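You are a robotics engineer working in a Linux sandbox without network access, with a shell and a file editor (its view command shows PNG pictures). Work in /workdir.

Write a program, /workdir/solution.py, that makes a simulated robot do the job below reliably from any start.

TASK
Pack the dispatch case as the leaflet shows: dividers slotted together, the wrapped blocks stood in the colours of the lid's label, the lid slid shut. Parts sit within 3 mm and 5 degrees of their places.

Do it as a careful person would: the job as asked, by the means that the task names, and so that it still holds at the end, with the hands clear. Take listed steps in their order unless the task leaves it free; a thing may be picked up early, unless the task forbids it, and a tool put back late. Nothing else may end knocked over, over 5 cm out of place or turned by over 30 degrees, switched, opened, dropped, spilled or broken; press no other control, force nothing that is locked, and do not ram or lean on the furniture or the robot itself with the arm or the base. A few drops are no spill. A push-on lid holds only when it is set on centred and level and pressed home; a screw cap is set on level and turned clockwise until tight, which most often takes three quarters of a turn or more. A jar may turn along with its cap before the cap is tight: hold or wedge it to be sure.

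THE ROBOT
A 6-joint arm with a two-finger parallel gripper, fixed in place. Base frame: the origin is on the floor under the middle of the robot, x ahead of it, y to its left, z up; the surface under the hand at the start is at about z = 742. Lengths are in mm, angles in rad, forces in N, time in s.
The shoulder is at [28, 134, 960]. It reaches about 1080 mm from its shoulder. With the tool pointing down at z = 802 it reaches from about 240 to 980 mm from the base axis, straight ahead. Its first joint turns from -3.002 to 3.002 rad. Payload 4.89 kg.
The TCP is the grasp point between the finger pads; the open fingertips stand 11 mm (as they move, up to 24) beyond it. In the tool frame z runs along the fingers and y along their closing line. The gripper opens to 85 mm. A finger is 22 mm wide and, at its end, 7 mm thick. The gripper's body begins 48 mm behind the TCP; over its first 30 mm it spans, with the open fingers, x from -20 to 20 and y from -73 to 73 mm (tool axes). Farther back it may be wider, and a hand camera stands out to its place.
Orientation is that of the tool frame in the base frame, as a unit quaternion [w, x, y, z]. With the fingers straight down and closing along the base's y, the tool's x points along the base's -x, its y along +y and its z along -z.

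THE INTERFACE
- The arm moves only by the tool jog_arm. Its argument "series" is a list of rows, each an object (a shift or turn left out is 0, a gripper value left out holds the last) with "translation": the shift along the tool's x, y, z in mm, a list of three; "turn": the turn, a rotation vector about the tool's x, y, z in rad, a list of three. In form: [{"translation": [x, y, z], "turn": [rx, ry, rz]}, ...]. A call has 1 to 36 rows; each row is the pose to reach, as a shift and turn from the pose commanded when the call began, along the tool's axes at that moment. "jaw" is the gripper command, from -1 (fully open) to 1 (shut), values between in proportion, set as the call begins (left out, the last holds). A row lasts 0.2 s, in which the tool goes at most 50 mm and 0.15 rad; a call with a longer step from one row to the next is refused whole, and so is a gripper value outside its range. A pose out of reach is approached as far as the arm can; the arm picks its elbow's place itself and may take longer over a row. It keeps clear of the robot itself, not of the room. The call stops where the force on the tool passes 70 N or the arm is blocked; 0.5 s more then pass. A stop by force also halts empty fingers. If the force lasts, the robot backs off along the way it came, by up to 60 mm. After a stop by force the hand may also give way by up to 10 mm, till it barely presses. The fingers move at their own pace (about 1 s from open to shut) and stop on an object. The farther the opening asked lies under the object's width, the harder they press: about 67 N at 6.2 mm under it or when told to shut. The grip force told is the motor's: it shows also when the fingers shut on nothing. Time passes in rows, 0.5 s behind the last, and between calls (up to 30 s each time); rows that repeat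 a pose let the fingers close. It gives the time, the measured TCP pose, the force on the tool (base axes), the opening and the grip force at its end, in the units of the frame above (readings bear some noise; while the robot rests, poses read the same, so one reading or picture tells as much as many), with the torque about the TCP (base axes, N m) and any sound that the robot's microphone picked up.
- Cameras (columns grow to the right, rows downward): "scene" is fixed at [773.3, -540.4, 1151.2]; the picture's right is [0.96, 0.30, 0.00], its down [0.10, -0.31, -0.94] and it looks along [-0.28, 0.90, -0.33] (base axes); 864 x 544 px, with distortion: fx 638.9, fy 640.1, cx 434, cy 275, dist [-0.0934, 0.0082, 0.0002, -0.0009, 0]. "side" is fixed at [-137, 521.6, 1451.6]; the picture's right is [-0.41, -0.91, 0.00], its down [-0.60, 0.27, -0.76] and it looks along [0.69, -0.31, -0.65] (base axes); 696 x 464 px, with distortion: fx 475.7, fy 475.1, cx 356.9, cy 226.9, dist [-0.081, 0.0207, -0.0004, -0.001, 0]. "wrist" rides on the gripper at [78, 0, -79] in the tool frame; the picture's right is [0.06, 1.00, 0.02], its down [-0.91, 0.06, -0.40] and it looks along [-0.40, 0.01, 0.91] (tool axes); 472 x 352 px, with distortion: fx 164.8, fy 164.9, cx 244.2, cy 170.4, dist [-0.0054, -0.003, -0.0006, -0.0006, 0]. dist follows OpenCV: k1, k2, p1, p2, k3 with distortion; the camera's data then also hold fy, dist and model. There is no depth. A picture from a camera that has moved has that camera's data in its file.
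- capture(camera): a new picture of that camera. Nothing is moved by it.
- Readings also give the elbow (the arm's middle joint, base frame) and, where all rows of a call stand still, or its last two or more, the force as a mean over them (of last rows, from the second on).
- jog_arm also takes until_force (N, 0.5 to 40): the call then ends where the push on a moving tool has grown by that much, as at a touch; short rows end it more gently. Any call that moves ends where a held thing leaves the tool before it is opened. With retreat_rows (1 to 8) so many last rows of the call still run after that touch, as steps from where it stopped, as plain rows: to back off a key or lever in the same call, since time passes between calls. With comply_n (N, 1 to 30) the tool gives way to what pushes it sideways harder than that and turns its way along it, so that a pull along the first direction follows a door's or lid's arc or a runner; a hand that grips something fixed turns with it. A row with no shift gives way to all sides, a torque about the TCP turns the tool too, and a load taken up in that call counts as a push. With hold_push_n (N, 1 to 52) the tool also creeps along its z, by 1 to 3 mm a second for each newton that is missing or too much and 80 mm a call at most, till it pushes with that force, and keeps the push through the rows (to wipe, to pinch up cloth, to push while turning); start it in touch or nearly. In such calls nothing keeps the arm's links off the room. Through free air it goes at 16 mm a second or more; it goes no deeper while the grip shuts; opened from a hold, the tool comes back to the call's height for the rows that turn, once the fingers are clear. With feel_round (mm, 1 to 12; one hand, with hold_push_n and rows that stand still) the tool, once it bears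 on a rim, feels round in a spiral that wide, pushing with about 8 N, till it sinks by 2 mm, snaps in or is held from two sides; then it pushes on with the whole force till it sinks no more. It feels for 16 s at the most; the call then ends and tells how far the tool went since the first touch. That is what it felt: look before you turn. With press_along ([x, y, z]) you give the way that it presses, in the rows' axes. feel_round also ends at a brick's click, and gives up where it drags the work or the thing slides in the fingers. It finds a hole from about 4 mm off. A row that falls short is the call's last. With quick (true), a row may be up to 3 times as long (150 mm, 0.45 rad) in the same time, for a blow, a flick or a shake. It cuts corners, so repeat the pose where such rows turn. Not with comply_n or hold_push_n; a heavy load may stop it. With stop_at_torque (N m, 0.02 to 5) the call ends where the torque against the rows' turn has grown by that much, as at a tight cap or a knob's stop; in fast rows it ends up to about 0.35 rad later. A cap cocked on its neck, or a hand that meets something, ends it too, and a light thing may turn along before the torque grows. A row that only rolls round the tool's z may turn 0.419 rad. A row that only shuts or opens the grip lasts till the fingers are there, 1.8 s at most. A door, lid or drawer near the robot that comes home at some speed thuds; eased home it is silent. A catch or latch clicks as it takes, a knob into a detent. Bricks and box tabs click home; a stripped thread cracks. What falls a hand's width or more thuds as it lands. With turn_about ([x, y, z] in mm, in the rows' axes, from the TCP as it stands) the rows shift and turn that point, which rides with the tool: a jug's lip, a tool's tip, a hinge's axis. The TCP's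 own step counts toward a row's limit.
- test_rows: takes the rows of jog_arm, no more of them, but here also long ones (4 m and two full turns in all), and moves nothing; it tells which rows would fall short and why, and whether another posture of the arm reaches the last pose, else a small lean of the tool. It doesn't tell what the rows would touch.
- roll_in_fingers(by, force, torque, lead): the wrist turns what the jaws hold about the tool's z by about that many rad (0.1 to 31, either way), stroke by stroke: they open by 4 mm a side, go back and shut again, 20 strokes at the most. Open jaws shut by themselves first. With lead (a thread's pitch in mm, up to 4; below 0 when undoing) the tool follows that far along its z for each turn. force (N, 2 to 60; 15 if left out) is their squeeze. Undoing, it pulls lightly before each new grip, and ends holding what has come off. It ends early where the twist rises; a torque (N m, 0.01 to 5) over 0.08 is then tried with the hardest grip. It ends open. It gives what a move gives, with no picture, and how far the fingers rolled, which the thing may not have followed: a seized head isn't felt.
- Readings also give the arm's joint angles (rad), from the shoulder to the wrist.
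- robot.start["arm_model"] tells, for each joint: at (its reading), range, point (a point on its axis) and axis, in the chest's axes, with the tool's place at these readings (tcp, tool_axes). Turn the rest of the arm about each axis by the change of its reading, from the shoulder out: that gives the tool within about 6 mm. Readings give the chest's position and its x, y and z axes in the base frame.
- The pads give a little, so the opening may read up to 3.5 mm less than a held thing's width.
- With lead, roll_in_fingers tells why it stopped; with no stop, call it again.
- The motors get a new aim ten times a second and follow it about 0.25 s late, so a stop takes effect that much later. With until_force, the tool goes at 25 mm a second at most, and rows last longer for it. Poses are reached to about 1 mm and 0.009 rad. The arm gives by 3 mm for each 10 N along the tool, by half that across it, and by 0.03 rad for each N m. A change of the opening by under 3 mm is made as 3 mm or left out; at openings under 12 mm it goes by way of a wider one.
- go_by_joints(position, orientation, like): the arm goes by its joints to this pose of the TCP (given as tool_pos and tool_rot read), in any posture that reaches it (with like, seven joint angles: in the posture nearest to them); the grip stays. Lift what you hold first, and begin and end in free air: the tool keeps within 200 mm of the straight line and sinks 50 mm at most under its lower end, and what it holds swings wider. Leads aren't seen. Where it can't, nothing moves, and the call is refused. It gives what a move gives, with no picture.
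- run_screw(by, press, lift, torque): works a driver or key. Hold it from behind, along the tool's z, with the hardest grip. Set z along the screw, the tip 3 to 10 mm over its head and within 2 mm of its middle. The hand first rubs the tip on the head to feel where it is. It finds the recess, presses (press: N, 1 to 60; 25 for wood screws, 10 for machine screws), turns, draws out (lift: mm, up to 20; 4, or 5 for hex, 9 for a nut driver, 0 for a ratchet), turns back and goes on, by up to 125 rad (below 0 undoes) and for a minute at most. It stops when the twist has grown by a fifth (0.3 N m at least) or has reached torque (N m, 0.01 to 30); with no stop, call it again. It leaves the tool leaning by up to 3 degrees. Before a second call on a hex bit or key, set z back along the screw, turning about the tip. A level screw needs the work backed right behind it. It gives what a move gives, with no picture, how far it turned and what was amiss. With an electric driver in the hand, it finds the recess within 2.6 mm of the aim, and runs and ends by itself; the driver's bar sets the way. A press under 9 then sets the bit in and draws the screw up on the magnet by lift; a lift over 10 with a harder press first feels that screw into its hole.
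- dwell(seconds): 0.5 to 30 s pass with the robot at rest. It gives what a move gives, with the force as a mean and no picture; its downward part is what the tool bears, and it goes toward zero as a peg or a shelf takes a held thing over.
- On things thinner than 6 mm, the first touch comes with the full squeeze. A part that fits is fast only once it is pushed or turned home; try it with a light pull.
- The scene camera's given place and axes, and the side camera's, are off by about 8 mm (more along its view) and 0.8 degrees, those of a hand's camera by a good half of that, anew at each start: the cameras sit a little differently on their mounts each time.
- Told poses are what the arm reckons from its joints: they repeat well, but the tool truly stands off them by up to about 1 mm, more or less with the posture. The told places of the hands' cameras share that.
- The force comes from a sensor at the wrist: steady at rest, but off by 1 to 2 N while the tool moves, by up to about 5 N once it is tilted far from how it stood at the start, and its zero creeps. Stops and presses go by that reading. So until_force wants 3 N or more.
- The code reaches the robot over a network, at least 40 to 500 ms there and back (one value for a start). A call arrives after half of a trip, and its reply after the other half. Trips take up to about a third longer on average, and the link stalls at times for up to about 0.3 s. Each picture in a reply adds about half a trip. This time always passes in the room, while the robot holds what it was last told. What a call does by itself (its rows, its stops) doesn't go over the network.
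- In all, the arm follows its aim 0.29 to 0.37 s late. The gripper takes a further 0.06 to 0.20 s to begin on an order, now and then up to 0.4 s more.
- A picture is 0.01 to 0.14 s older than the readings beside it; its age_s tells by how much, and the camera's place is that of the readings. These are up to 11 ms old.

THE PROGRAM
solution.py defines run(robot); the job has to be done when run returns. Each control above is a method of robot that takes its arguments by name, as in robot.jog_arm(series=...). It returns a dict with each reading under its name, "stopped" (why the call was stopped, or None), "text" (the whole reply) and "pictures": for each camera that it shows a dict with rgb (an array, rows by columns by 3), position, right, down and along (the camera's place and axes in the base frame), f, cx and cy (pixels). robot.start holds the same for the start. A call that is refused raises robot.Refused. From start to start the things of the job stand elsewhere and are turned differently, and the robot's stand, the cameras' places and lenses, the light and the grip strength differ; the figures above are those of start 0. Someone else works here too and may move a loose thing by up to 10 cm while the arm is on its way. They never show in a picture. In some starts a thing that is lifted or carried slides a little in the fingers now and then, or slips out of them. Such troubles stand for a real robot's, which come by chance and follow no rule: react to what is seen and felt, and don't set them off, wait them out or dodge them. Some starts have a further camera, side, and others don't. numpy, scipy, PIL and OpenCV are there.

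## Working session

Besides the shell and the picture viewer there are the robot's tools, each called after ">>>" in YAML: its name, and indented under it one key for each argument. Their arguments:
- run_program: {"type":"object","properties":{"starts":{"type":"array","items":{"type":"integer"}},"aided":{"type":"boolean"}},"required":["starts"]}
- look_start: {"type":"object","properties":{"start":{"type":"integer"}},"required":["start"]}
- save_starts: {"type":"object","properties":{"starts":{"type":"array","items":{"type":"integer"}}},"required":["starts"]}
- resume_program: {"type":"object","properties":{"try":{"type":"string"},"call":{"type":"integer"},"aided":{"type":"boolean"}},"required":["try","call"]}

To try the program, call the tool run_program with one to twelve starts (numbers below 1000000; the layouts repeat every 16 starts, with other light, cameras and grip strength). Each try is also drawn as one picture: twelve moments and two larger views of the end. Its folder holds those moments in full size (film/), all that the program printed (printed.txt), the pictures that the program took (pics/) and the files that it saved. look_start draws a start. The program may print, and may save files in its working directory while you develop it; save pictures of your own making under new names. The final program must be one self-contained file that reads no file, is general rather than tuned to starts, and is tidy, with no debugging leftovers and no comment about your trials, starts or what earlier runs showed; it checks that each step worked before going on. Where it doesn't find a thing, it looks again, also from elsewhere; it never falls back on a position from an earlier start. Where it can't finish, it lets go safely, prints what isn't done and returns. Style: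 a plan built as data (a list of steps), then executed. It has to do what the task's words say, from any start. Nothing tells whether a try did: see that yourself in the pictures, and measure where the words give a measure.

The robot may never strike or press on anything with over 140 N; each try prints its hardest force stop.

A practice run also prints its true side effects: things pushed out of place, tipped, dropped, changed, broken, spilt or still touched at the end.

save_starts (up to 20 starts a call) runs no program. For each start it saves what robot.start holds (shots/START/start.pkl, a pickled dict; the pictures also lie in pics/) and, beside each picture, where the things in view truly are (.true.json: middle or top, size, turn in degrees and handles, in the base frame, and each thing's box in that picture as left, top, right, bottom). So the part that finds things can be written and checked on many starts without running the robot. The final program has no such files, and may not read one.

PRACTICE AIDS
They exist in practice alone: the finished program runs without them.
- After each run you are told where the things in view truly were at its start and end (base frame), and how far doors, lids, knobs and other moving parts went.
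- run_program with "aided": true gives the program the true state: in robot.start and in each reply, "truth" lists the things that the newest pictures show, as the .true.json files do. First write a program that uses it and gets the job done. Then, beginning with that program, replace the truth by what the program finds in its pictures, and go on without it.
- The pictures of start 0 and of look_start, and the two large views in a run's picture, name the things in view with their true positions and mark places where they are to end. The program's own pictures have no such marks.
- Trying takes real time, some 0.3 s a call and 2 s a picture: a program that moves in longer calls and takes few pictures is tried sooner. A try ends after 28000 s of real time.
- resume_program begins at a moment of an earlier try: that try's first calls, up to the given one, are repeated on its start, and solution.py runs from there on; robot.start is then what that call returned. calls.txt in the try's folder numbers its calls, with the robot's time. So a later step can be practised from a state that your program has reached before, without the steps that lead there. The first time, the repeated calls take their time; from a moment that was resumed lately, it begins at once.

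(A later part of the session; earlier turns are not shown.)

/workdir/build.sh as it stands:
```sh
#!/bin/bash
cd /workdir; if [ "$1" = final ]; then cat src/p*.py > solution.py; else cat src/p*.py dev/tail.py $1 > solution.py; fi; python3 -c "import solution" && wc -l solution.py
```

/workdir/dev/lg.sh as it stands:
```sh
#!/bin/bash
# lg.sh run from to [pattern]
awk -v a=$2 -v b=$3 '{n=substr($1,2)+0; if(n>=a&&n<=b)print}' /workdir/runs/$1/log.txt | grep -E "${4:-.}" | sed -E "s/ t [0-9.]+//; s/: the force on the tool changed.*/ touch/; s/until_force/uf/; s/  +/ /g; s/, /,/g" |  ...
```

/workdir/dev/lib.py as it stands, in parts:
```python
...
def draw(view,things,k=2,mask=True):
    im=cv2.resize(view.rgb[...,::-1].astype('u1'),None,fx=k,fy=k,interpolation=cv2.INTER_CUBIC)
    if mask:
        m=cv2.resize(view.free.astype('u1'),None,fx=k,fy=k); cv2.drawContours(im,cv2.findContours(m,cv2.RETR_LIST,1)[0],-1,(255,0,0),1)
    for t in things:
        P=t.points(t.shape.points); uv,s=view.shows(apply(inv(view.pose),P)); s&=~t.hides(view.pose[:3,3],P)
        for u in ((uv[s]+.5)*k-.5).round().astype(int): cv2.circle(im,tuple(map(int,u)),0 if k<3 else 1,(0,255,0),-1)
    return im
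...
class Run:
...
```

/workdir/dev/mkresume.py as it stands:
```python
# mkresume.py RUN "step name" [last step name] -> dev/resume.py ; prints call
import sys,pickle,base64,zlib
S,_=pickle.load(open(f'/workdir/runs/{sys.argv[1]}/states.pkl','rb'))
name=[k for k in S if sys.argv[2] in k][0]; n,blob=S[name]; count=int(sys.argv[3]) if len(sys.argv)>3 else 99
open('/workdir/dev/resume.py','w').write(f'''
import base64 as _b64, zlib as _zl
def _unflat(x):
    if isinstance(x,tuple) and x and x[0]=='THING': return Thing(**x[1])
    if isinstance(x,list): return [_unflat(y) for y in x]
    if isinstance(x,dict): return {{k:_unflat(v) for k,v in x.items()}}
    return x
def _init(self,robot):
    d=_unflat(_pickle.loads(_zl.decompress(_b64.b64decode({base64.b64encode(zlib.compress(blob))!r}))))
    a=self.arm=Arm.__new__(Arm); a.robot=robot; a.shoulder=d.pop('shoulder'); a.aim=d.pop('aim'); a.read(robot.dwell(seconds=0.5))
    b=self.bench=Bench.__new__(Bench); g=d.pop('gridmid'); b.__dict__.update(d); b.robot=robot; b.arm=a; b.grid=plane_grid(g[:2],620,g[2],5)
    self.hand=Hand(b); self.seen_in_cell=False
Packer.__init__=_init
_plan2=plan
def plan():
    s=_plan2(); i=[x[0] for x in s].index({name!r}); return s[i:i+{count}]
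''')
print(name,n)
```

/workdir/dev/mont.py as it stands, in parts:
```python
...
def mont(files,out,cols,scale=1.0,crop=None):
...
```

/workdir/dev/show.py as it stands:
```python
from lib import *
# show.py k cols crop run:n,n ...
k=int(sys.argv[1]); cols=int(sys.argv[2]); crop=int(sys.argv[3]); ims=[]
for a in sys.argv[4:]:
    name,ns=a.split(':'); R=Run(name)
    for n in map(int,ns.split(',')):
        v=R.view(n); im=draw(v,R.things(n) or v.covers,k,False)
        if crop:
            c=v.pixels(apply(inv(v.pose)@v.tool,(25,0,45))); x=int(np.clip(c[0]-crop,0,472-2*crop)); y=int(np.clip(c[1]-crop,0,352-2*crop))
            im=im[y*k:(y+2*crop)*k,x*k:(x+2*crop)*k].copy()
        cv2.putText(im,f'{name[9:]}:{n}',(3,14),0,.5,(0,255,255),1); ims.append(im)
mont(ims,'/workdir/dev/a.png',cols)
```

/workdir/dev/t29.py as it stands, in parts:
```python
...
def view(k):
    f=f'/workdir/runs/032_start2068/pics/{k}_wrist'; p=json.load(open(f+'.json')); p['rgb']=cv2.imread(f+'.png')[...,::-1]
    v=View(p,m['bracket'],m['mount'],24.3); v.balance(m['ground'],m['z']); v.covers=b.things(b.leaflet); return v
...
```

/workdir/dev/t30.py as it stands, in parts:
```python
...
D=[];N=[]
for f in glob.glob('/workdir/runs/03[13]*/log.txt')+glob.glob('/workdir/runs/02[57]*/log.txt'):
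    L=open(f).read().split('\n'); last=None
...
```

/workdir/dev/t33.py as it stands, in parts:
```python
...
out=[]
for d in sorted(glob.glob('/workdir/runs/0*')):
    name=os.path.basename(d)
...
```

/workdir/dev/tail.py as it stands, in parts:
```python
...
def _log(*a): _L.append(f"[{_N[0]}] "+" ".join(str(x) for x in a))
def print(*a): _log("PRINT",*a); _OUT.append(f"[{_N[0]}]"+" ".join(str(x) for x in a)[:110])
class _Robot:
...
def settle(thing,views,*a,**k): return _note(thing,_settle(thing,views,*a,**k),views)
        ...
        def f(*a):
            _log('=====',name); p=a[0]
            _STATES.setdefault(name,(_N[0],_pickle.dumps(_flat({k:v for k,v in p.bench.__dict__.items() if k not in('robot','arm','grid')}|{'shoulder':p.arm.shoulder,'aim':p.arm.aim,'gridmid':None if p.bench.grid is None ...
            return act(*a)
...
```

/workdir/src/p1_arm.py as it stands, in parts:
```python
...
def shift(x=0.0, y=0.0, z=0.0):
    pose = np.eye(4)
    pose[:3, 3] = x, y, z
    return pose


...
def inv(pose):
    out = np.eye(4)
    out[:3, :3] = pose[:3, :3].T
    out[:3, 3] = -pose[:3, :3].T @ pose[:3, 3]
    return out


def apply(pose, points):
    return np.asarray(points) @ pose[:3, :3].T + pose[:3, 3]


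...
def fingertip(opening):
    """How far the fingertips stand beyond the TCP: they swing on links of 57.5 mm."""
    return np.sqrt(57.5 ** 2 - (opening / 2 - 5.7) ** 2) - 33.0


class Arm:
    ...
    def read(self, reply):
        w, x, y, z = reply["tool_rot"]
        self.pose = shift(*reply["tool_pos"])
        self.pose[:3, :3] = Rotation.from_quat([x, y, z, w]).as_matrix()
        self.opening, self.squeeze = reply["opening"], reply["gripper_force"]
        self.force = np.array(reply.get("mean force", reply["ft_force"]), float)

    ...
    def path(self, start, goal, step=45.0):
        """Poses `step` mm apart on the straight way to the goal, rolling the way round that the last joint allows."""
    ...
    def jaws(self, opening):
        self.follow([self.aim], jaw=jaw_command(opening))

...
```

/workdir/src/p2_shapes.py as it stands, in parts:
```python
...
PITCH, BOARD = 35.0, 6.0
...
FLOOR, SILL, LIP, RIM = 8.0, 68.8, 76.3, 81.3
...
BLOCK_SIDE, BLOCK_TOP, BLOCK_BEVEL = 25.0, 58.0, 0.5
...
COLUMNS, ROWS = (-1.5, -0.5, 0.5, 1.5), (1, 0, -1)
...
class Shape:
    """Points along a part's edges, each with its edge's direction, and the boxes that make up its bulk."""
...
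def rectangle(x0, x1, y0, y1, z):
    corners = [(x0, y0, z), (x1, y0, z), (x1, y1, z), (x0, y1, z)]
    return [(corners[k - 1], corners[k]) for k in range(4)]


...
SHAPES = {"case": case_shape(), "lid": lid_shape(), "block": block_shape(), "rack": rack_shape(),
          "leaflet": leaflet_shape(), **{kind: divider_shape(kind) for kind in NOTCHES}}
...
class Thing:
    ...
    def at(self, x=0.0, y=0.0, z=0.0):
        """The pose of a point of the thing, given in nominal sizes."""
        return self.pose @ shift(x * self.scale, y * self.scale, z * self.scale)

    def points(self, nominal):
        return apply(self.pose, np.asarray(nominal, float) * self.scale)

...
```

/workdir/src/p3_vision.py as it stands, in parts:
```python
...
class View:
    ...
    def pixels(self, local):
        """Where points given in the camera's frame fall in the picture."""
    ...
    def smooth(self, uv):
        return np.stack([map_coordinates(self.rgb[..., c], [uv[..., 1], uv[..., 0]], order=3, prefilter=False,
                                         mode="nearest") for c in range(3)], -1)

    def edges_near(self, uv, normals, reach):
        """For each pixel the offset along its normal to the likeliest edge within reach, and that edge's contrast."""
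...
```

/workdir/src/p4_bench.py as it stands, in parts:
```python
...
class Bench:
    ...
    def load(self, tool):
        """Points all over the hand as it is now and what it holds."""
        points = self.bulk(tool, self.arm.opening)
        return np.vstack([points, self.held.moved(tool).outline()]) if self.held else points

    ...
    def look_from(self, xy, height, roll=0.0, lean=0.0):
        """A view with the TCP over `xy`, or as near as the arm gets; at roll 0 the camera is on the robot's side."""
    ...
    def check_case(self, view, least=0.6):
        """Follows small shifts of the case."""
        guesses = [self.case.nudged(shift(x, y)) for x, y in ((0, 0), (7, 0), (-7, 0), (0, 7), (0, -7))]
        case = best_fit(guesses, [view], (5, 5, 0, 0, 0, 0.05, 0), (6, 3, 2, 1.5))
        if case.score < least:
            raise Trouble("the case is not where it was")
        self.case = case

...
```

```bash
cd /workdir && dev/lg.sh 034_start3 553 735 "fit|TRUTH|stand_block|PRINT|SLID|INHAND|error" 140 | head -80; python3 dev/show.py 2 4 0 034_start3:449,487,556,562,602,660,729,735
```

```text
[553] PRINT INJECT [-1.5 3.71 0. ]
[554] TRUTH dark wrapped block [387.0,780.0,863.0] -158.0 [833.0,893.0]
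[555] TRUTH dark wrapped block [388.0,780.0,818.0] -158.0 [788.0,848.0]
[555] SLID block [ -1. 0.3 -23.6] 1
[555] stand_block 1673 24 {'uf': 4} [386.9,779.1,837.4] F [-0.4,-0.3,2.3] T [0.12,-0.05,0.0] op 25.4 4.6 
[559] fit check_held block dark [386.57 779.09 765.02] -157.8 d [ 0.52 -0. 0.49] [-0. -9. 0.] sc 0.59
[561] TRUTH copper wrapped block [329.0,734.0,801.0] -66.0 [788.0,814.0]
[561] TRUTH copper wrapped block [362.0,746.0,801.0] -66.0 [788.0,814.0]
[561] TRUTH dark wrapped block [394.0,765.0,801.0] -158.0 [780.0,821.0]
[561] stand_block 1679 8 [386.3,778.8,913.5] F [-0.8,0.3,0.4] T [-0.02,-0.1,0.0] op 30.0 0.0 
[562] fit check_case case [338.15 755.48 746.35] 22.0 d [-0.27 0.02 0. ] [ 0. 0. -1.] sc 0.93
[562] fit block_is_in block dark [386.7 776.67 754.56] 27.2 d [-0.92 1.47 0. ] [ 0. 0. 91.] sc 0.28
[566] fit inspect block silver [536.86 560.76 746.35] -139.0 d [ 0.03 -0.28 0. ] [0. 0. 4.] sc 0.62
[585] fit check_case case [338.45 755.27 746.35] 21.9 d [ 0.19 -0.31 0. ] [ 0. 0. -1.] sc 0.88
[588] fit check_held block silver [300.73 701.23 844.38] -157.7 d [ 0.56 -0. 0.5 ] [ 0. -8. -0.] sc 0.7
[588] error [-0.95 -0.16 10.1 ] [-4.57 3.78 6.1 ]
[590] fit check_case case [338.32 755.72 746.35] 22.0 d [0.05 0.47 0. ] [0. 0. 1.] sc 0.84
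[593] fit check_held block silver [301.54 701.5 835.07] -158.2 d [0.61 0. 0.58] [-0. -7. -0.] sc 0.71
[593] error [-0.21 0.21 0.7 ] [-4.97 3.84 -3.53]
[595] stand_block 1673 18 {'uf': 4} [301.5,701.8,854.3] F [-0.3,-0.5,1.1] T [0.08,-0.02,0.03] op 25.7 3.8 
[599] fit check_held block silver [302.78 701.8 781.77] -158.2 d [-0.15 0. 0.15] [ 0. -0. -0.] sc 0.73
[601] stand_block 1679 6 [301.2,701.6,913.4] F [-0.8,-0.9,0.6] T [0.15,-0.11,0.0] op 30.0 0.1 
[602] fit check_case case [338.51 755.41 746.35] 22.0 d [ 0.06 -0.36 0. ] [0. 0. 1.] sc 0.9
[602] fit block_is_in block silver [302.67 702.08 754.56] 24.1 d [ 0.64 -0.06 0. ] [ 0. 0. 36.] sc 0.73
[606] fit inspect block dark [739.84 743.9 746.35] -130.7 d [ 0.03 -0.1 0. ] [ 0. 0. 14.] sc 0.84
[617] INHAND [-1.01 -0.74 0.31] 0
[620] TRUTH dark wrapped block [741.0,744.0,797.0] 139.0 [767.0,827.0]
[624] TRUTH dark wrapped block [618.0,626.0,843.0] 135.0 [813.0,873.0]
[628] fit surest_first block dark [621.83 629.32 827.16] -134.8 d [0.35 0. 1.34] [ 0. -17. 0.] sc 0.43
[628] fit surest_first block dark [619.77 627.23 824.81] -134.8 d [-2.29 -0. -0.03] [ 0. 21. 0.] sc 0.43
[628] fit surest_first block dark [611.09 618.48 822.49] -134.8 d [ 4.08 0. -1.42] [ 0. -42. 0.] sc 0.52
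[628] fit surest_first block dark [611.35 618.74 821.36] -134.8 d [-2.61 0. -2.32] [ 0. 35. 0.] sc 0.53
[628] fit surest_first block dark [607.91 615.3 824.1 ] -134.8 d [-3.47 -0. 0.16] [ 0. 32. -0.] sc 0.38
[628] fit surest_first block dark [622.42 629.85 819.16] -134.8 d [ 2.33 -0. -2.7 ] [ 0. -8. 0.] sc 0.48
[628] fit surest_first block dark [613.05 620.44 821.06] -134.8 d [ 8.97 -0. 1.18] [ 0. -113. -0.] sc 0.39
[628] fit surest_first block dark [611.66 619.05 821.41] -134.8 d [5.02 0. 1.1 ] [ 0. -68. 0.] sc 0.5
[628] fit surest_first block dark [611.84 619.21 820.45] -134.8 d [-1.22 0. 0.21] [0. 9. 0.] sc 0.53
[628] fit surest_first block dark [609.22 616.57 819.53] -134.8 d [-3.77 0. -0.78] [ 0. 28. -0.] sc 0.34
[628] fit surest_first block dark [623.24 630.66 817.98] -134.8 d [ 2.34 0. -0.21] [ 0. -23. 0.] sc 0.47
[628] fit surest_first block dark [618.73 626.09 813.84] -134.8 d [ 3.18 -0. -3.17] [ 0. -57. -0.] sc 0.72
[628] fit surest_first block dark [618.78 626.13 813.52] -134.8 d [-3.26 -0. -3.21] [ 0. 49. 0.] sc 0.75
[628] fit surest_first block dark [614.54 621.9 817.12] -134.8 d [-3.23 -0. 0.71] [ 0. 18. -0.] sc 0.41
[628] fit surest_first block dark [610.98 618.34 818.25] -134.8 d [-3.94 0. 1.66] [0. 2. 0.] sc 0.38
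[628] fit surest_first block dark [619.87 627.23 813.62] -134.8 d [8.89 0. 0.61] [ 0. -134. 0.] sc 0.6
[628] fit surest_first block dark [619.17 626.53 813.38] -134.8 d [ 3.93 -0. 0.07] [ 0. -64. 0.] sc 0.76
[628] fit surest_first block dark [619.15 626.5 813.09] -134.8 d [-2.04 -0. -0.04] [ 0. 42. 0.] sc 0.77
[628] fit surest_first block dark [618.39 625.73 813.05] -134.8 d [-6.94 0. 0.68] [ 0. 89. 0.] sc 0.67
[628] fit surest_first block dark [615.75 623.1 814.46] -134.8 d [-8.84 -0. 2.65] [ 0. 76. -0.] sc 0.64
[628] fit surest_first block dark [621.14 628.51 813.01] -134.8 d [8.13 0. 3.49] [ 0. -139. 0.] sc 0.56
[628] fit surest_first block dark [619.85 627.2 812.87] -134.8 d [4.35 0. 3.23] [ 0. -68. 0.] sc 0.75
[628] fit surest_first block dark [619.78 627.13 812.13] -134.8 d [-1.17 0. 2.59] [ 0. 26. 0.] sc 0.71
[628] fit surest_first block dark [619.54 626.88 811.48] -134.8 d [-6.57 0. 2.68] [ 0. 92. -0.] sc 0.58
[628] fit surest_first block dark [607.61 614.87 809.36] -134.8 d [ 3.76 -0. -1.97] [ 0. -72. -0.] sc 0.32
[628] fit surest_first block dark [622.33 629.7 812.51] -134.8 d [7.46 0. 6.52] [ 0. -138. 0.] sc 0.53
[628] fit surest_first block dark [625.04 632.36 806.36] -134.8 d [-0.82 0. -0.33] [ 0. 33. 0.] sc 0.43
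[628] fit surest_first block dark [620.03 627.33 805.56] -134.8 d [ 0.26 0. -0.38] [ 0. -1. 0.] sc 0.46
[628] fit surest_first block dark [616.78 624.06 805.88] -134.8 d [-1.15 0. 0.01] [ 0. 7. -0.] sc 0.37
[628] fit surest_first block dark [609.65 616.9 807.89] -134.8 d [3.17 0. 0.35] [ 0. -73. -0.] sc 0.33
[628] fit surest_first block dark [629.64 636.96 801.69] -134.8 d [ 0.89 0. -2.54] [ 0. 30. 0.] sc 0.43
[628] fit surest_first block dark [624.33 631.61 801.03] -134.8 d [ 2.16 0. -1.72] [0. 3. 0.] sc 0.46
[628] fit surest_first block dark [620.16 627.42 801.44] -134.8 d [ 1.86 0. -0.9 ] [ 0. -10. 0.] sc 0.45
[628] fit surest_first block dark [617.41 624.67 802.25] -134.8 d [-0.28 0. -0.13] [ 0. 5. -0.] sc 0.43
[628] fit surest_first block dark [612. 619.26 805.98] -134.8 d [2.04 0. 2.37] [ 0. -54. -0.] sc 0.38
[628] fit _sh2 block dark [619.15 626.5 813.09] -134.8 d [-2.04 -0. -0.04] [ 0. 42. 0.] sc 0.77
[630] TRUTH dark wrapped block [618.0,625.0,777.0] 135.0 [747.0,808.0]
[636] fit inspect block dark [616.3 624.43 746.35] -134.8 d [ 2.1 -0.55 0. ] [0. 0. 3.] sc 0.85
[647] INHAND [-1.18 -0.74 -0.04] 0
[650] TRUTH dark wrapped block [616.0,624.0,796.0] 135.0 [766.0,826.0]
[654] TRUTH dark wrapped block [334.0,716.0,874.0] -158.0 [844.0,904.0]
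[655] fit check_case case [338.33 755.28 746.35] 22.0 d [-0.22 -0.05 0. ] [0. 0. 0.] sc 0.87
[658] fit check_held block dark [334.34 715.83 843.89] -67.9 d [-0.54 0. -0.04] [0. 3. 0.] sc 0.61
[658] error [ 0.45 -0.78 10.15] [-3.75 -1.51 0.57]
[659] TRUTH dark wrapped block [335.0,716.0,864.0] -158.0 [834.0,894.0]
[660] fit check_case case [338.23 755.45 746.35] 22.0 d [-0.03 0.2 0. ] [ 0. 0. -2.] sc 0.87
[663] fit check_held block dark [337.71 710.31 836.22] -67.9 d [5.83 0. 1.8 ] [ -0. -70. 0.] sc 0.51
[663] error [0.21 0.3 0.62] [-4.09 -1.79 1.84]
[665] TRUTH copper wrapped block [330.0,731.0,802.0] -68.0 [785.0,818.0]
[665] TRUTH dark wrapped block [337.0,713.0,844.0] -158.0 [812.0,876.0]
[665] SLID block [ 2.1 0.1 -23.7] 14
[665] stand_block 1673 24 {'uf': 4} [336.4,714.6,864.1] F [-0.5,-0.7,-0.5] T [0.13,-0.08,0.01] op 25.7 4.0 stopped in row 17 touch
```

View /workdir/dev/a.png

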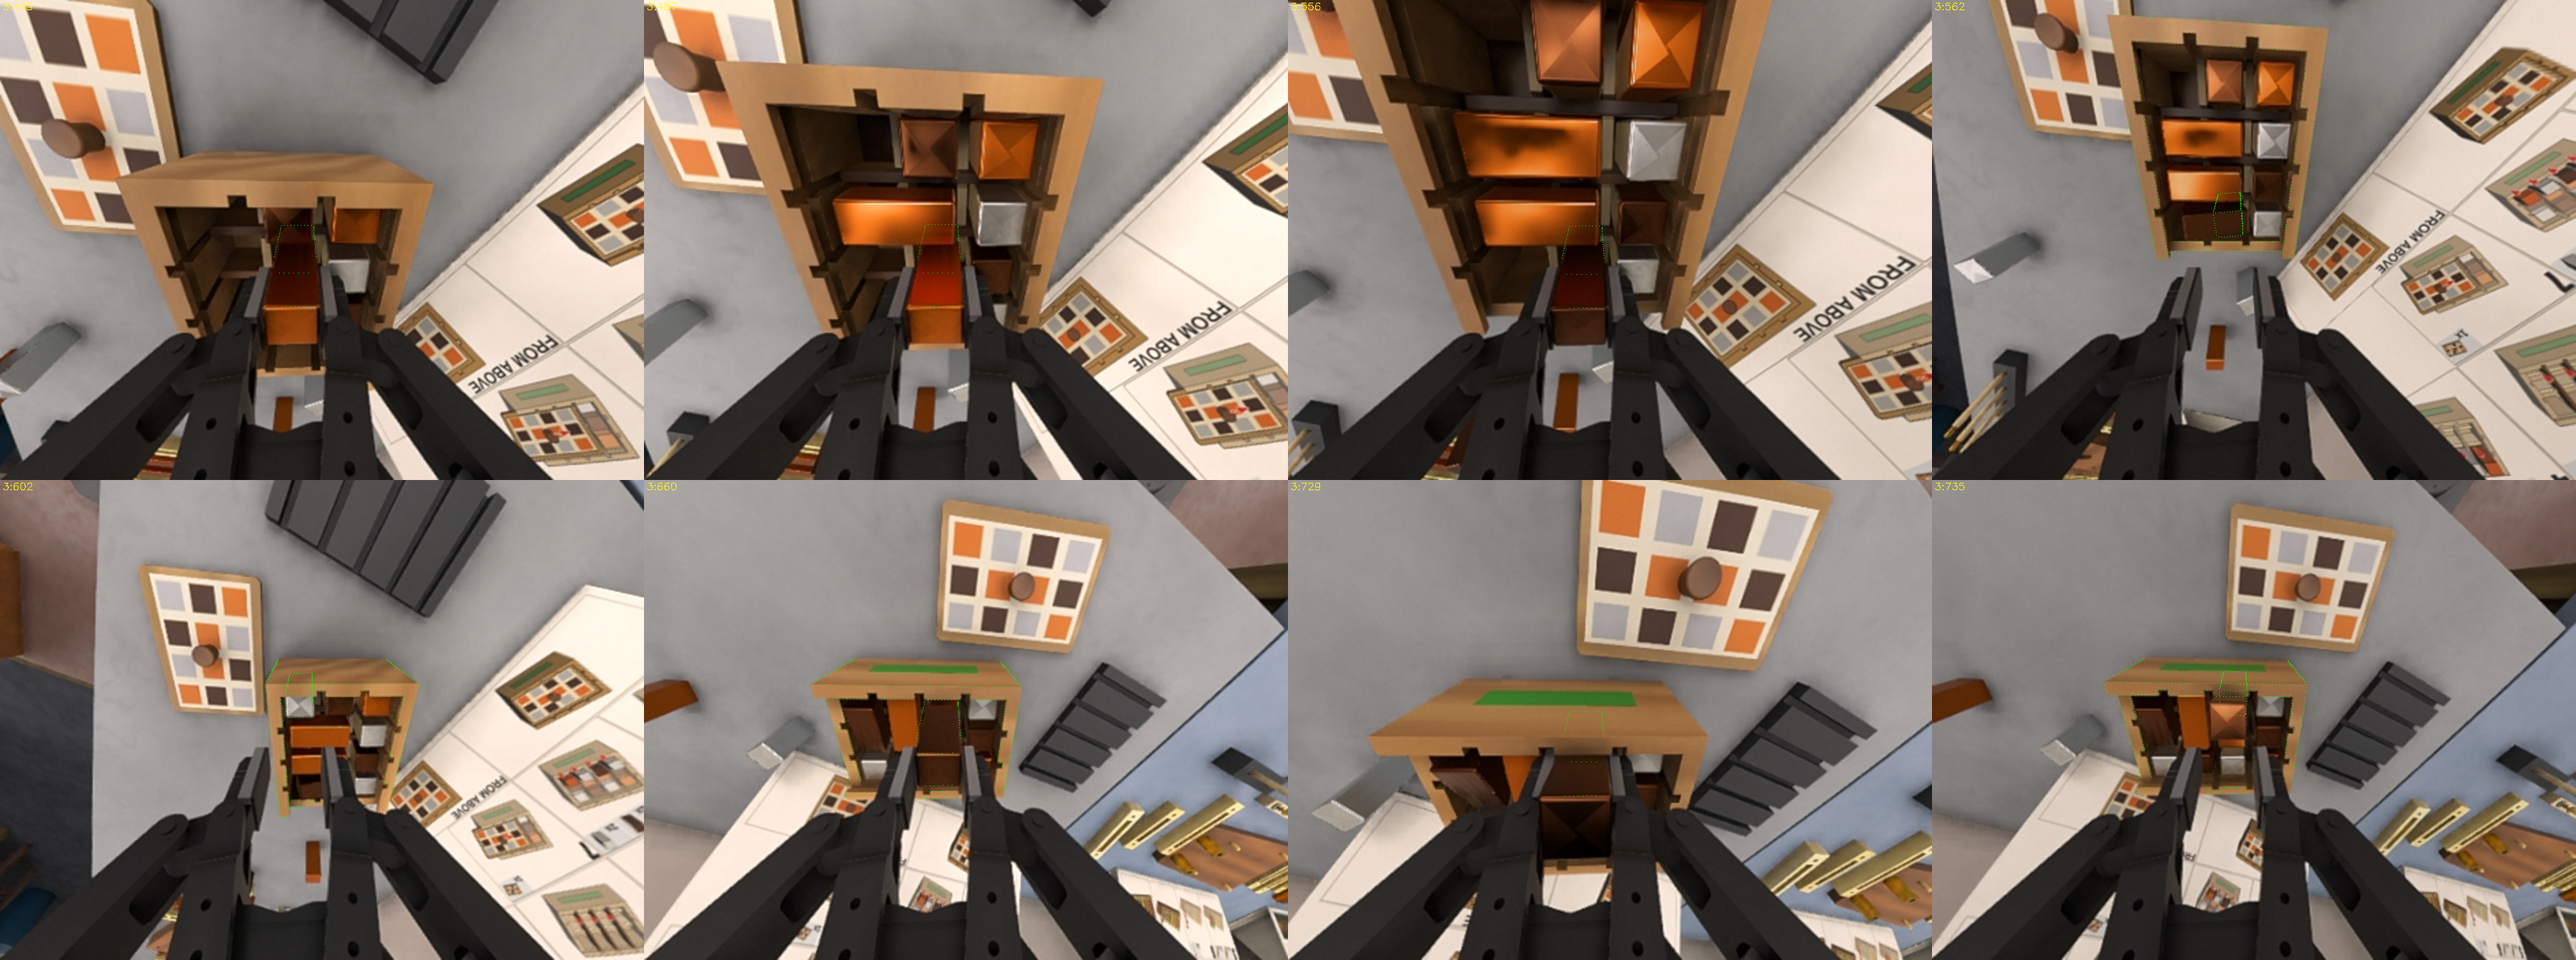

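```bash
cd /workdir/dev && cat > t36.py <<'E'
from state import *
import re
def profile(v,scale,op):
    top=fingertip(BLOCK_SIDE*scale)-12*scale
    uv=v.pixels(apply(inv(v.pose)@v.tool,[(12*scale,y,top) for y in range(-8,9,2)]))
    return uv
out=[]; ims=[]
for d in sorted(glob.glob('/workdir/runs/0*')):
    name=os.path.basename(d)
    if name[:3] not in ('027','031','033','034'): continue
    R=Run(name); L=open(d+'/log.txt').read().split('\n'); ns=sorted(R.meta)
    scale=float([l for l in L if 'STOCK' in l][0].split('scale')[1].split()[0])
    for i,l in enumerate(L):
        if re.search(r"\] stand_block .*until_force",l):
            n=int(l[1:l.index(']')])
            if n+1 not in R.meta: continue
            slid=[x.split('block')[1] for x in L[i-2:i] if 'SLID' in x and x.startswith(f'[{n}]')]
            a,b=R.view(ns[ns.index(n+1)-1]),R.view(n+1); uv=profile(a,scale,0); N=np.tile((0,1.),(len(uv),1))
            o0,c0=a.edges_near(uv,N,4); o1,c1=b.edges_near(uv,N,4); o2,c2=b.edges_near(uv+N*np.median(o0),N,1.5); o3,c3=b.edges_near(uv,N,2.5)
            col=[f[6] for f in R.fits if f[0]==n+1][0]
            st=np.arange(-12,12.1,0.5); P=[v.smooth(uv[:,None]+N[:,None]*st[:,None]) for v in (a,b)]
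            out.append((name,n+1,col,slid,np.array([np.median(x) for x in (o0,c0,o1,c1,o2,c2,o3,c3)]),P))
pickle.dump(out,open('h3.pkl','wb'))
for c in ('copper','silver','dark'):
    A=np.array([o[4] for o in out if o[2]==c and not o[3]]); print(c,len(A)); print(np.percentile(A,[0,2,10,50,98,100],axis=0))
for o in out:
    if o[3]: print(*o[:5])
E
python3 t36.py
```

```text
copper 73
[[-1.7   7.99 -2.28  6.98 -0.9   5.81 -1.97  6.98]
 [-1.61  8.61 -2.19  9.24 -0.5   7.04 -1.52  7.67]
 [-1.35 10.57 -1.45 12.41 -0.28  9.65 -1.09 10.6 ]
 [-0.24 15.57 -0.49 17.83 -0.08 17.32 -0.16 16.97]
 [ 1.65 24.12  1.31 28.5   0.48 29.21  1.31 28.5 ]
 [ 3.04 24.95  1.6  31.57  0.63 31.76  1.48 31.57]]
silver 75
[[-1.6   6.09 -1.57  2.58 -1.5   0.   -1.57  2.31]
 [-1.52  7.62 -1.44  3.26 -1.    0.   -1.43  3.26]
 [-1.21  9.5  -1.25  7.72 -0.2   7.04 -1.17  7.69]
 [-0.36 14.45 -0.06 14.29  0.02 14.43 -0.06 14.25]
 [ 1.96 24.49  1.76 26.15  1.33 26.78  1.76 26.15]
 [ 2.04 24.91  2.   30.27  1.5  29.51  2.   30.27]]
dark 73
[[-1.73  4.58 -2.52  6.29 -1.5   0.   -1.89  0.  ]
 [-1.54  4.89 -1.67  7.32 -1.5   0.   -1.58  0.  ]
 [-1.2   7.19 -1.17 10.99 -1.16  0.   -0.84  8.51]
 [-0.12 12.5   0.36 16.04 -0.04 13.93  0.36 14.93]
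 [ 2.36 23.04  3.06 24.83  1.5  23.78  2.46 24.83]
 [ 3.16 27.74  3.74 27.77  1.5  29.12  2.5  27.77]]
034_start3 449 copper [' [  0.   -0.1 -24.1] 1'] [-0.1  14.13 -0.11  0.72  0.04  0.66 -0.21  0.65]
034_start3 487 copper [' [ -0.3   0.  -23.4] 1'] [-1.33 12.09 -0.94  1.58 -0.1   1.64 -1.02  1.58]
034_start3 556 dark [' [ -1.    0.3 -23.6] 1'] [-1.15 11.89 -0.71  0.98 -0.64  0.84  0.07  0.93]
034_start3 729 dark [' [-17.1  -0.4  -5.4] 107'] [-0.32 19.04 -0.36 11.37 -0.05 11.93 -0.36 11.37]
034_start3 1118 silver [' [-19.6 -11.9  -3.9] 90'] [-1.08 17.32 -0.72  5.91  0.36  5.98 -0.72  5.91]
034_start3 1250 silver [' [-19.1 -12.1  -4.6] 90'] [-1.75 18.04 -1.49  7.51  0.24  7.26 -1.49  7.51]
034_start6 1175 dark [' [ 2.1 -0.4 -0.6] 0'] [-1.41  7.52 -1.57 11.74 -0.15 11.94 -1.56 10.24]
```

```bash
cd /workdir/dev && cat > t37.py <<'E'
from state import *
import re
O=pickle.load(open('h3.pkl','rb')); d=np.array([o[4][2]-o[4][0] for o in O if not o[3]]); print(np.sort(d)[[0,1,2,5,-10,-6,-3,-2,-1]]); print(sorted((round(o[4][3],1),o[0],o[1]) for o in O if not o[3])[:5])
x=12; z=57.5
diag=[((-x+2,-s*(x-2),z),(x-2,s*(x-2),z)) for s in (-1,1)]
box=[((-x,-x,0.5),(x,x,z))]
SH={'full':SHAPES['block'],'top':Shape(rectangle(-x,x,-x,x,z),box,z),'x':Shape(diag,box,z),'both':Shape(rectangle(-x,x,-x,x,z)+diag,box,z)}
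out=[]
for d in sorted(glob.glob('/workdir/runs/0*')):
    name=os.path.basename(d)
    if name[:3] not in ('027','031','033','034'): continue
    R=Run(name); F=[f for f in R.fits if f[5]=='block_is_in']
    for n,kind,pose,scale,score,by,col,*_ in F:
        v=R.view(n); case=[f for f in R.fits if f[0]==n and f[1]=='case']
        if not case: continue
        C=case[0][2]; q=(inv(C)@pose)[:2,3]/PITCH/scale; cell=np.round(q*2)/2
        for tag,c in (('in',cell),('empty',cell+(0,-1))):
            if c[1]<-1 or (tag=='empty' and name=='034_start3'): continue
            t=Thing('block',C@shift(*c*PITCH*scale,FLOOR*scale),scale); r=[]
            for k in ('full','top','both','x'):
                SHAPES['block']=SH[k]
                f=settle(t if k!='x' else f,[v],(2,2,0,0,0,0.1,0) if k!='x' else (.3,.3,0,0,0,0.01,0),*([(1.5,)] if k=='x' else [])); r.append(f.score)
            SHAPES['block']=SH['full']
            out.append((name,n,col,'bad' if name=='034_start3' and n in(455,493,562,735) else tag,np.array(r+[np.linalg.norm(f.xy-t.xy)])))
pickle.dump(out,open('h4.pkl','wb'))
for c in ('copper','silver','dark'):
    A=np.array([o[4] for o in out if o[2]==c and o[3]=='in']); print(c,len(A)); print(np.percentile(A,[0,3,10,50,100],axis=0))
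A=np.array([o[4] for o in out if o[3]=='empty']); print('empty',len(A)); print(np.percentile(A,[50,90,97,100],axis=0))
for o in out:
    if o[3]=='bad': print(o)
E
python3 t37.py
```

```text
[-2.7  -2.53 -2.42 -2.03  2.19  2.86  3.22  3.34  3.42]
[(np.float64(2.6), '027_start21', 675), (np.float64(2.9), '031_start8', 686), (np.float64(3.6), '033_start2068', 218), (np.float64(3.9), '027_start31', 638), (np.float64(4.0), '027_start19', 664)]
copper 73
[[0.54 0.53 0.43 0.15 0.02]
 [0.55 0.59 0.46 0.18 0.16]
 [0.6  0.62 0.53 0.21 0.33]
 [0.69 0.72 0.62 0.36 0.82]
 [0.82 0.82 0.75 0.67 2.8 ]]
silver 75
[[0.6  0.61 0.57 0.19 0.14]
 [0.68 0.71 0.6  0.21 0.17]
 [0.72 0.74 0.61 0.26 0.28]
 [0.78 0.79 0.69 0.45 0.63]
 [0.87 0.87 0.81 0.6  2.87]]
dark 74
[[0.32 0.3  0.19 0.06 0.06]
 [0.38 0.35 0.31 0.09 0.28]
 [0.42 0.41 0.37 0.19 0.44]
 [0.55 0.55 0.52 0.39 0.93]
 [0.72 0.79 0.72 0.63 3.55]]
empty 144
[[0.42 0.43 0.31 0.05 2.56]
 [0.55 0.57 0.39 0.14 5.31]
 [0.59 0.61 0.42 0.21 7.18]
 [0.65 0.69 0.49 0.29 8.68]]
('034_start3', 455, 'copper', 'bad', array([0.5 , 0.56, 0.38, 0.03, 0.65]))
('034_start3', 493, 'copper', 'bad', array([0.62, 0.63, 0.43, 0.03, 0.21]))
('034_start3', 562, 'dark', 'bad', array([0.28, 0.39, 0.25, 0.02, 1.57]))
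('034_start3', 735, 'dark', 'bad', array([0.26, 0.21, 0.18, 0.08, 4.6 ]))
```

```bash
cd /workdir && cat > dev/cells.py <<'E'
def _cells(self):
    b=self.bench; self.arm.jaws(29)
    for row,column in product(ROWS,COLUMNS):
        if row==-1 and column>0 and not globals().get('_ALL'): continue
        cell=b.case.at(column*PITCH,row*PITCH)[:2,3]; _log('CELL',column,row)
        for roll in (-1.6,0,1.6): v=b.look_from(cell,130,roll)
        b.check_case(v,0)
def plan(): return [('cells',_cells,lambda s:True,())]
E
python3 dev/mkresume.py 031_start6 "block 3 of row 2"; ./build.sh "dev/resume.py dev/cells.py"; python3 - <<'E'
import pickle
O=pickle.load(open('/workdir/dev/h4.pkl','rb'))
for o in sorted([o for o in O if o[3]=='in'],key=lambda o:o[4][2])[:12]: print(o[:3],o[4].round(2))
E
```

```text
stand block 3 of row 2 415
2008 solution.py
('031_start6', 377, 'dark') [0.32 0.3  0.19 0.09 0.76]
('027_start18', 531, 'dark') [0.42 0.35 0.28 0.18 1.78]
('034_start6', 781, 'dark') [0.41 0.4  0.31 0.12 1.33]
('027_start26', 264, 'dark') [0.44 0.4  0.31 0.22 0.77]
('031_start70', 467, 'dark') [0.52 0.56 0.32 0.29 0.11]
('027_start19', 264, 'dark') [0.54 0.44 0.34 0.24 2.16]
('033_start2119', 267, 'dark') [0.53 0.51 0.36 0.1  1.27]
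('034_start6', 1103, 'dark') [0.5  0.5  0.37 0.06 1.53]
('027_start19', 342, 'dark') [0.49 0.5  0.38 0.23 3.55]
('031_start6', 502, 'dark') [0.53 0.53 0.38 0.07 1.  ]
('027_start27', 609, 'dark') [0.46 0.44 0.4  0.24 1.04]
('027_start41', 606, 'dark') [0.53 0.48 0.4  0.25 0.61]
```

>>> resume_program:
  try: "031_start6"
  call: 415
  aided: true

```text
start 6: the program ran to its end; ended at 884 s after 62 calls; force stops 0; side effects: none; picture: runs/035_start6/film.png
truly, at the start (base frame, mm): dispatch case middle [277.0, 640.0, 787.0], turned 101.0 degrees; long divider middle [0.0, 510.0, 767.0], turned 1.0 degrees; long divider middle [-1.0, 578.0, 767.0], turned -179.0 degrees; short divider middle [-2.0, 612.0, 767.0], turned 1.0 degrees; short divider middle [-1.0, 544.0, 767.0], turned 1.0 degrees; short divider middle [-2.0, 646.0, 767.0], turned -179.0 degrees; copper wrapped block middle [501.0, 424.0, 775.0], turned 103.0 degrees; silver wrapped block middle [156.0, 555.0, 775.0], turned 23.0 degrees; dark wrapped block middle [576.0, 600.0, 775.0], turned 39.0 degrees; silver wrapped block middle [549.0, 723.0, 775.0], turned -103.0 degrees; dark wrapped block middle [425.0, 399.0, 775.0], turned -25.0 degrees; copper wrapped block middle [353.0, 526.0, 775.0], turned 116.0 degrees; copper wrapped block middle [437.0, 485.0, 775.0], turned 142.0 degrees; dark wrapped block middle [512.0, 490.0, 775.0], turned -128.0 degrees; silver wrapped block middle [84.0, 608.0, 775.0], turned 138.0 degrees; dark wrapped block middle [455.0, 573.0, 775.0], turned 159.0 degrees
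truly, at the end (base frame, mm): dispatch case middle [278.0, 639.0, 787.0], turned 101.0 degrees; long divider middle [261.0, 636.0, 771.0], turned 102.0 degrees; long divider middle [295.0, 642.0, 771.0], turned -79.0 degrees; short divider middle [271.0, 672.0, 771.0], turned 11.0 degrees; short divider middle [278.0, 639.0, 771.0], turned 11.0 degrees; short divider middle [285.0, 606.0, 771.0], turned -169.0 degrees; copper wrapped block middle [501.0, 424.0, 775.0], turned 103.0 degrees; silver wrapped block middle [156.0, 555.0, 775.0], turned 23.0 degrees; dark wrapped block middle [288.0, 589.0, 783.0], turned 102.0 degrees; silver wrapped block middle [248.0, 616.0, 783.0], turned -168.0 degrees; dark wrapped block middle [425.0, 399.0, 775.0], turned -25.0 degrees; copper wrapped block middle [255.0, 582.0, 783.0], turned -169.0 degrees; copper wrapped block middle [282.0, 622.0, 783.0], turned -168.0 degrees; dark wrapped block middle [512.0, 490.0, 775.0], turned -128.0 degrees; silver wrapped block middle [84.0, 608.0, 775.0], turned 138.0 degrees; dark wrapped block middle [242.0, 650.0, 783.0], turned 102.0 degrees
[62]The case is packed and shut. cpu 3
```

```bash
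cd /workdir && python3 dev/mkresume.py 034_start3 "block 1 of row 3"; ./build.sh "dev/resume.py dev/cells.py"
```

```text
stand block 1 of row 3 562
2008 solution.py
```

>>> resume_program:
  try: "034_start3"
  call: 562
  aided: true

```text
start 3: the program ran to its end; ended at 1159 s after 62 calls; force stops 0; side effects: none; picture: runs/036_start3/film.png
truly, at the start (base frame, mm): dispatch case middle [339.0, 756.0, 788.0], turned 22.0 degrees; long divider middle [135.0, 749.0, 767.0], turned -4.0 degrees; long divider middle [128.0, 642.0, 767.0], turned -4.0 degrees; short divider middle [137.0, 785.0, 767.0], turned -4.0 degrees; short divider middle [123.0, 679.0, 767.0], turned -4.0 degrees; short divider middle [133.0, 713.0, 767.0], turned -4.0 degrees; copper wrapped block middle [722.0, 542.0, 776.0], turned 81.0 degrees; silver wrapped block middle [481.0, 841.0, 776.0], turned -128.0 degrees; dark wrapped block middle [461.0, 544.0, 776.0], turned 86.0 degrees; silver wrapped block middle [521.0, 611.0, 776.0], turned 176.0 degrees; dark wrapped block middle [645.0, 631.0, 776.0], turned -26.0 degrees; copper wrapped block middle [597.0, 663.0, 776.0], turned 153.0 degrees; copper wrapped block middle [603.0, 517.0, 776.0], turned -172.0 degrees; dark wrapped block middle [741.0, 744.0, 776.0], turned 139.0 degrees; silver wrapped block middle [594.0, 593.0, 776.0], turned 53.0 degrees; dark wrapped block middle [579.0, 754.0, 776.0], turned -160.0 degrees
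truly, at the end (base frame, mm): dispatch case middle [339.0, 756.0, 788.0], turned 22.0 degrees; long divider middle [346.0, 739.0, 771.0], turned 22.0 degrees; long divider middle [332.0, 773.0, 772.0], turned 22.0 degrees; short divider middle [372.0, 769.0, 771.0], turned 112.0 degrees; short divider middle [339.0, 756.0, 771.0], turned 112.0 degrees; short divider middle [305.0, 742.0, 771.0], turned 112.0 degrees; copper wrapped block middle [329.0, 734.0, 801.0], turned -66.0 degrees; silver wrapped block middle [481.0, 841.0, 776.0], turned -128.0 degrees; dark wrapped block middle [289.0, 736.0, 784.0], turned 22.0 degrees; silver wrapped block middle [374.0, 810.0, 784.0], turned -158.0 degrees; dark wrapped block middle [342.0, 795.0, 784.0], turned 22.0 degrees; copper wrapped block middle [275.0, 769.0, 784.0], turned 112.0 degrees; copper wrapped block middle [362.0, 746.0, 801.0], turned -66.0 degrees; dark wrapped block middle [741.0, 744.0, 776.0], turned 139.0 degrees; silver wrapped block middle [308.0, 784.0, 784.0], turned 112.0 degrees; dark wrapped block middle [394.0, 765.0, 801.0], turned -158.0 degrees
[62]The case is packed and shut. cpu 3
```

```bash
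cd /workdir/dev && cat > t38.py <<'E'
from state import *
x=12; z=57.5
diag=[((-x+2,-s*(x-2),z),(x-2,s*(x-2),z)) for s in (-1,1)]
box=[((-x,-x,0.5),(x,x,z))]
SH={'full':SHAPES['block'],'top':Shape(rectangle(-x,x,-x,x,z),box,z),'x':Shape(diag,box,z),'both':Shape(rectangle(-x,x,-x,x,z)+diag,box,z)}
ims=[]
for name in sys.argv[1:]:
    R=Run(name); ns=sorted(R.meta); cells=[(c,r) for r,c in product(ROWS,COLUMNS)]
    for i in range(len(ns)//3):
        V=[R.view(n) for n in ns[3*i:3*i+3]]; _,_,C,scale,cs,*_=[f for f in R.fits if f[0]==ns[3*i+2]][0]
        t=Thing('block',C@shift(*np.array(cells[i])*PITCH*scale,FLOOR*scale),scale); r=[]
        for k in ('full','top','both','x'):
            SHAPES['block']=SH[k]
            f=settle(t if k!='x' else f,V,(2,2,0,0,0,0.1,0) if k!='x' else (.3,.3,0,0,0,0.01,0),*([(1.5,)] if k=='x' else [])); r.append(f.score)
        SHAPES['block']=SH['both']; single=[settle(t,[v],(2,2,0,0,0,0.1,0)).score for v in V]
        SHAPES['block']=SH['full']
        print(name,cells[i],np.array(r+[np.linalg.norm(f.xy-t.xy)]),np.array(single),round(cs,2))
        row=[]
        for v in V:
            u,w=v.pixels(apply(inv(v.pose),t.points((0,0,58)))).astype(int); row.append(cv2.resize(v.rgb[w-30:w+30,u-30:u+30,::-1].astype('u1'),None,fx=2.5,fy=2.5,interpolation=cv2.INTER_CUBIC))
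        ims.append(np.vstack(row))
mont(ims,'/workdir/dev/a.png',10)
E
python3 t38.py 035_start6 036_start3
```

```text
035_start6 (-1.5, 1) [0.71 0.78 0.59 0.34 0.38] [0.51 0.44 0.69] 0.81
035_start6 (-0.5, 1) [0.8  0.88 0.66 0.29 0.85] [0.53 0.51 0.77] 0.91
035_start6 (0.5, 1) [0.65 0.7  0.58 0.39 1.34] [0.63 0.45 0.66] 0.92
035_start6 (1.5, 1) [0.84 0.91 0.69 0.39 0.83] [0.61 0.51 0.8 ] 0.9
035_start6 (-1.5, 0) [0.56 0.57 0.51 0.36 0.37] [0.63 0.36 0.41] 0.75
035_start6 (-0.5, 0) [0.75 0.83 0.65 0.29 0.8 ] [0.64 0.53 0.7 ] 0.83
035_start6 (0.5, 0) [0.16 0.16 0.17 0.1  2.86] [0.3  0.26 0.35] 0.84
035_start6 (1.5, 0) [0.16 0.19 0.17 0.07 3.04] [0.27 0.13 0.12] 0.85
035_start6 (-1.5, -1) [0.12 0.24 0.18 0.2  3.49] [0.14 0.27 0.29] 0.79
035_start6 (-0.5, -1) [0.11 0.16 0.14 0.16 4.19] [0.19 0.21 0.26] 0.87
036_start3 (-1.5, 1) [0.74 0.79 0.65 0.43 0.67] [0.58 0.58 0.65] 0.89
036_start3 (-0.5, 1) [0.83 0.88 0.67 0.39 2.22] [0.58 0.61 0.69] 0.84
036_start3 (0.5, 1) [0.62 0.69 0.58 0.37 0.23] [0.51 0.44 0.7 ] 0.86
036_start3 (1.5, 1) [0.8  0.88 0.68 0.41 2.02] [0.62 0.57 0.71] 0.85
036_start3 (-1.5, 0) [0.62 0.65 0.52 0.35 0.54] [0.53 0.38 0.51] 0.9
036_start3 (-0.5, 0) [0.48 0.56 0.37 0.02 0.39] [0.41 0.36 0.33] 0.9
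036_start3 (0.5, 0) [0.46 0.58 0.39 0.04 0.68] [0.45 0.42 0.38] 0.89
036_start3 (1.5, 0) [0.29 0.38 0.26 0.05 3.38] [0.29 0.33 0.14] 0.87
036_start3 (-1.5, -1) [0.26 0.35 0.21 0.02 3.93] [0.23 0.25 0.34] 0.83
036_start3 (-0.5, -1) [0.47 0.57 0.35 0.03 2.34] [0.42 0.28 0.31] 0.82
```

View /workdir/dev/a.png

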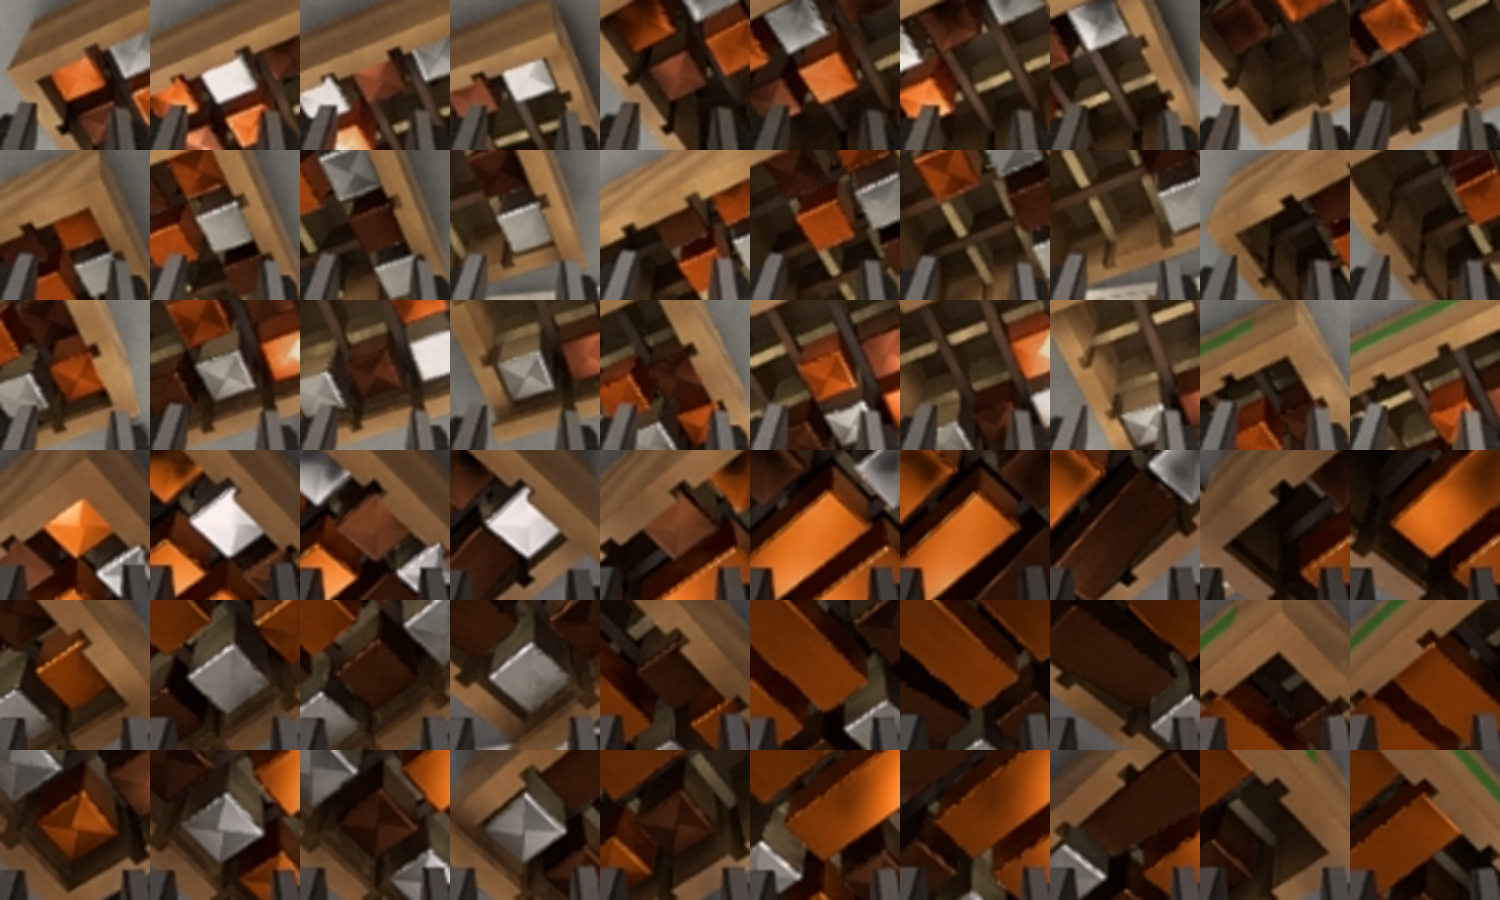

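```bash
cd /workdir/dev && cat > t39.py <<'E'
from state import *
O=pickle.load(open('h3.pkl','rb'))
def stat(P):
    p=P.mean(0)[24-9:24+10]; return (np.linalg.norm(p[2:]-p[:-2],axis=1)/(1.5+0.025*p[1:-1].mean(1))).max()
S=sorted(O,key=lambda o:o[4][3])[:14]; ims=[]
for o in S:
    print(o[:4],o[4][3].round(1),round(stat(o[5][1]),1)); R=Run(o[0]); ns=sorted(R.meta)
    ims.append(np.vstack([draw(R.view(n),[],3,False)[160*3:260*3,190*3:250*3] for n in (ns[ns.index(o[1])-1],o[1])]))
mont(ims,'a.png',14)
print(sorted(round(stat(o[5][1]),1) for o in O)[:12])
H=pickle.load(open('h4.pkl','rb'))
for tag in ('in','empty','bad'): print(tag,np.percentile([np.sqrt(o[4][0]*o[4][3]) for o in H if o[3]==tag],[0,10,20,30,50,90,97,100]))
E
python3 t39.py
```

```text
('034_start3', 449, 'copper', [' [  0.   -0.1 -24.1] 1']) 0.7 0.8
('034_start3', 556, 'dark', [' [ -1.    0.3 -23.6] 1']) 1.0 1.0
('034_start3', 487, 'copper', [' [ -0.3   0.  -23.4] 1']) 1.6 1.6
('027_start21', 675, 'silver', []) 2.6 3.2
('031_start8', 686, 'silver', []) 2.9 2.8
('033_start2068', 218, 'silver', []) 3.6 4.8
('027_start31', 638, 'silver', []) 3.9 3.4
('027_start19', 664, 'silver', []) 4.0 4.1
('031_start37', 699, 'silver', []) 4.0 3.6
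('034_start3', 1118, 'silver', [' [-19.6 -11.9  -3.9] 90']) 5.9 5.6
('033_start2119', 261, 'dark', []) 6.3 6.1
('027_start18', 592, 'silver', []) 6.4 7.1
('034_start6', 550, 'copper', []) 7.0 10.1
('033_start2102', 228, 'silver', []) 7.1 4.2
[np.float32(0.8), np.float32(1.0), np.float32(1.6), np.float32(2.8), np.float32(3.2), np.float32(3.4), np.float32(3.6), np.float32(4.1), np.float32(4.2), np.float32(4.8), np.float32(5.6), np.float32(6.1)]
in [0.17 0.37 0.41 0.45 0.51 0.63 0.66 0.72]
empty [0.   0.06 0.09 0.11 0.14 0.2  0.25 0.29]
bad [0.08 0.09 0.11 0.12 0.13 0.14 0.14 0.14]
```

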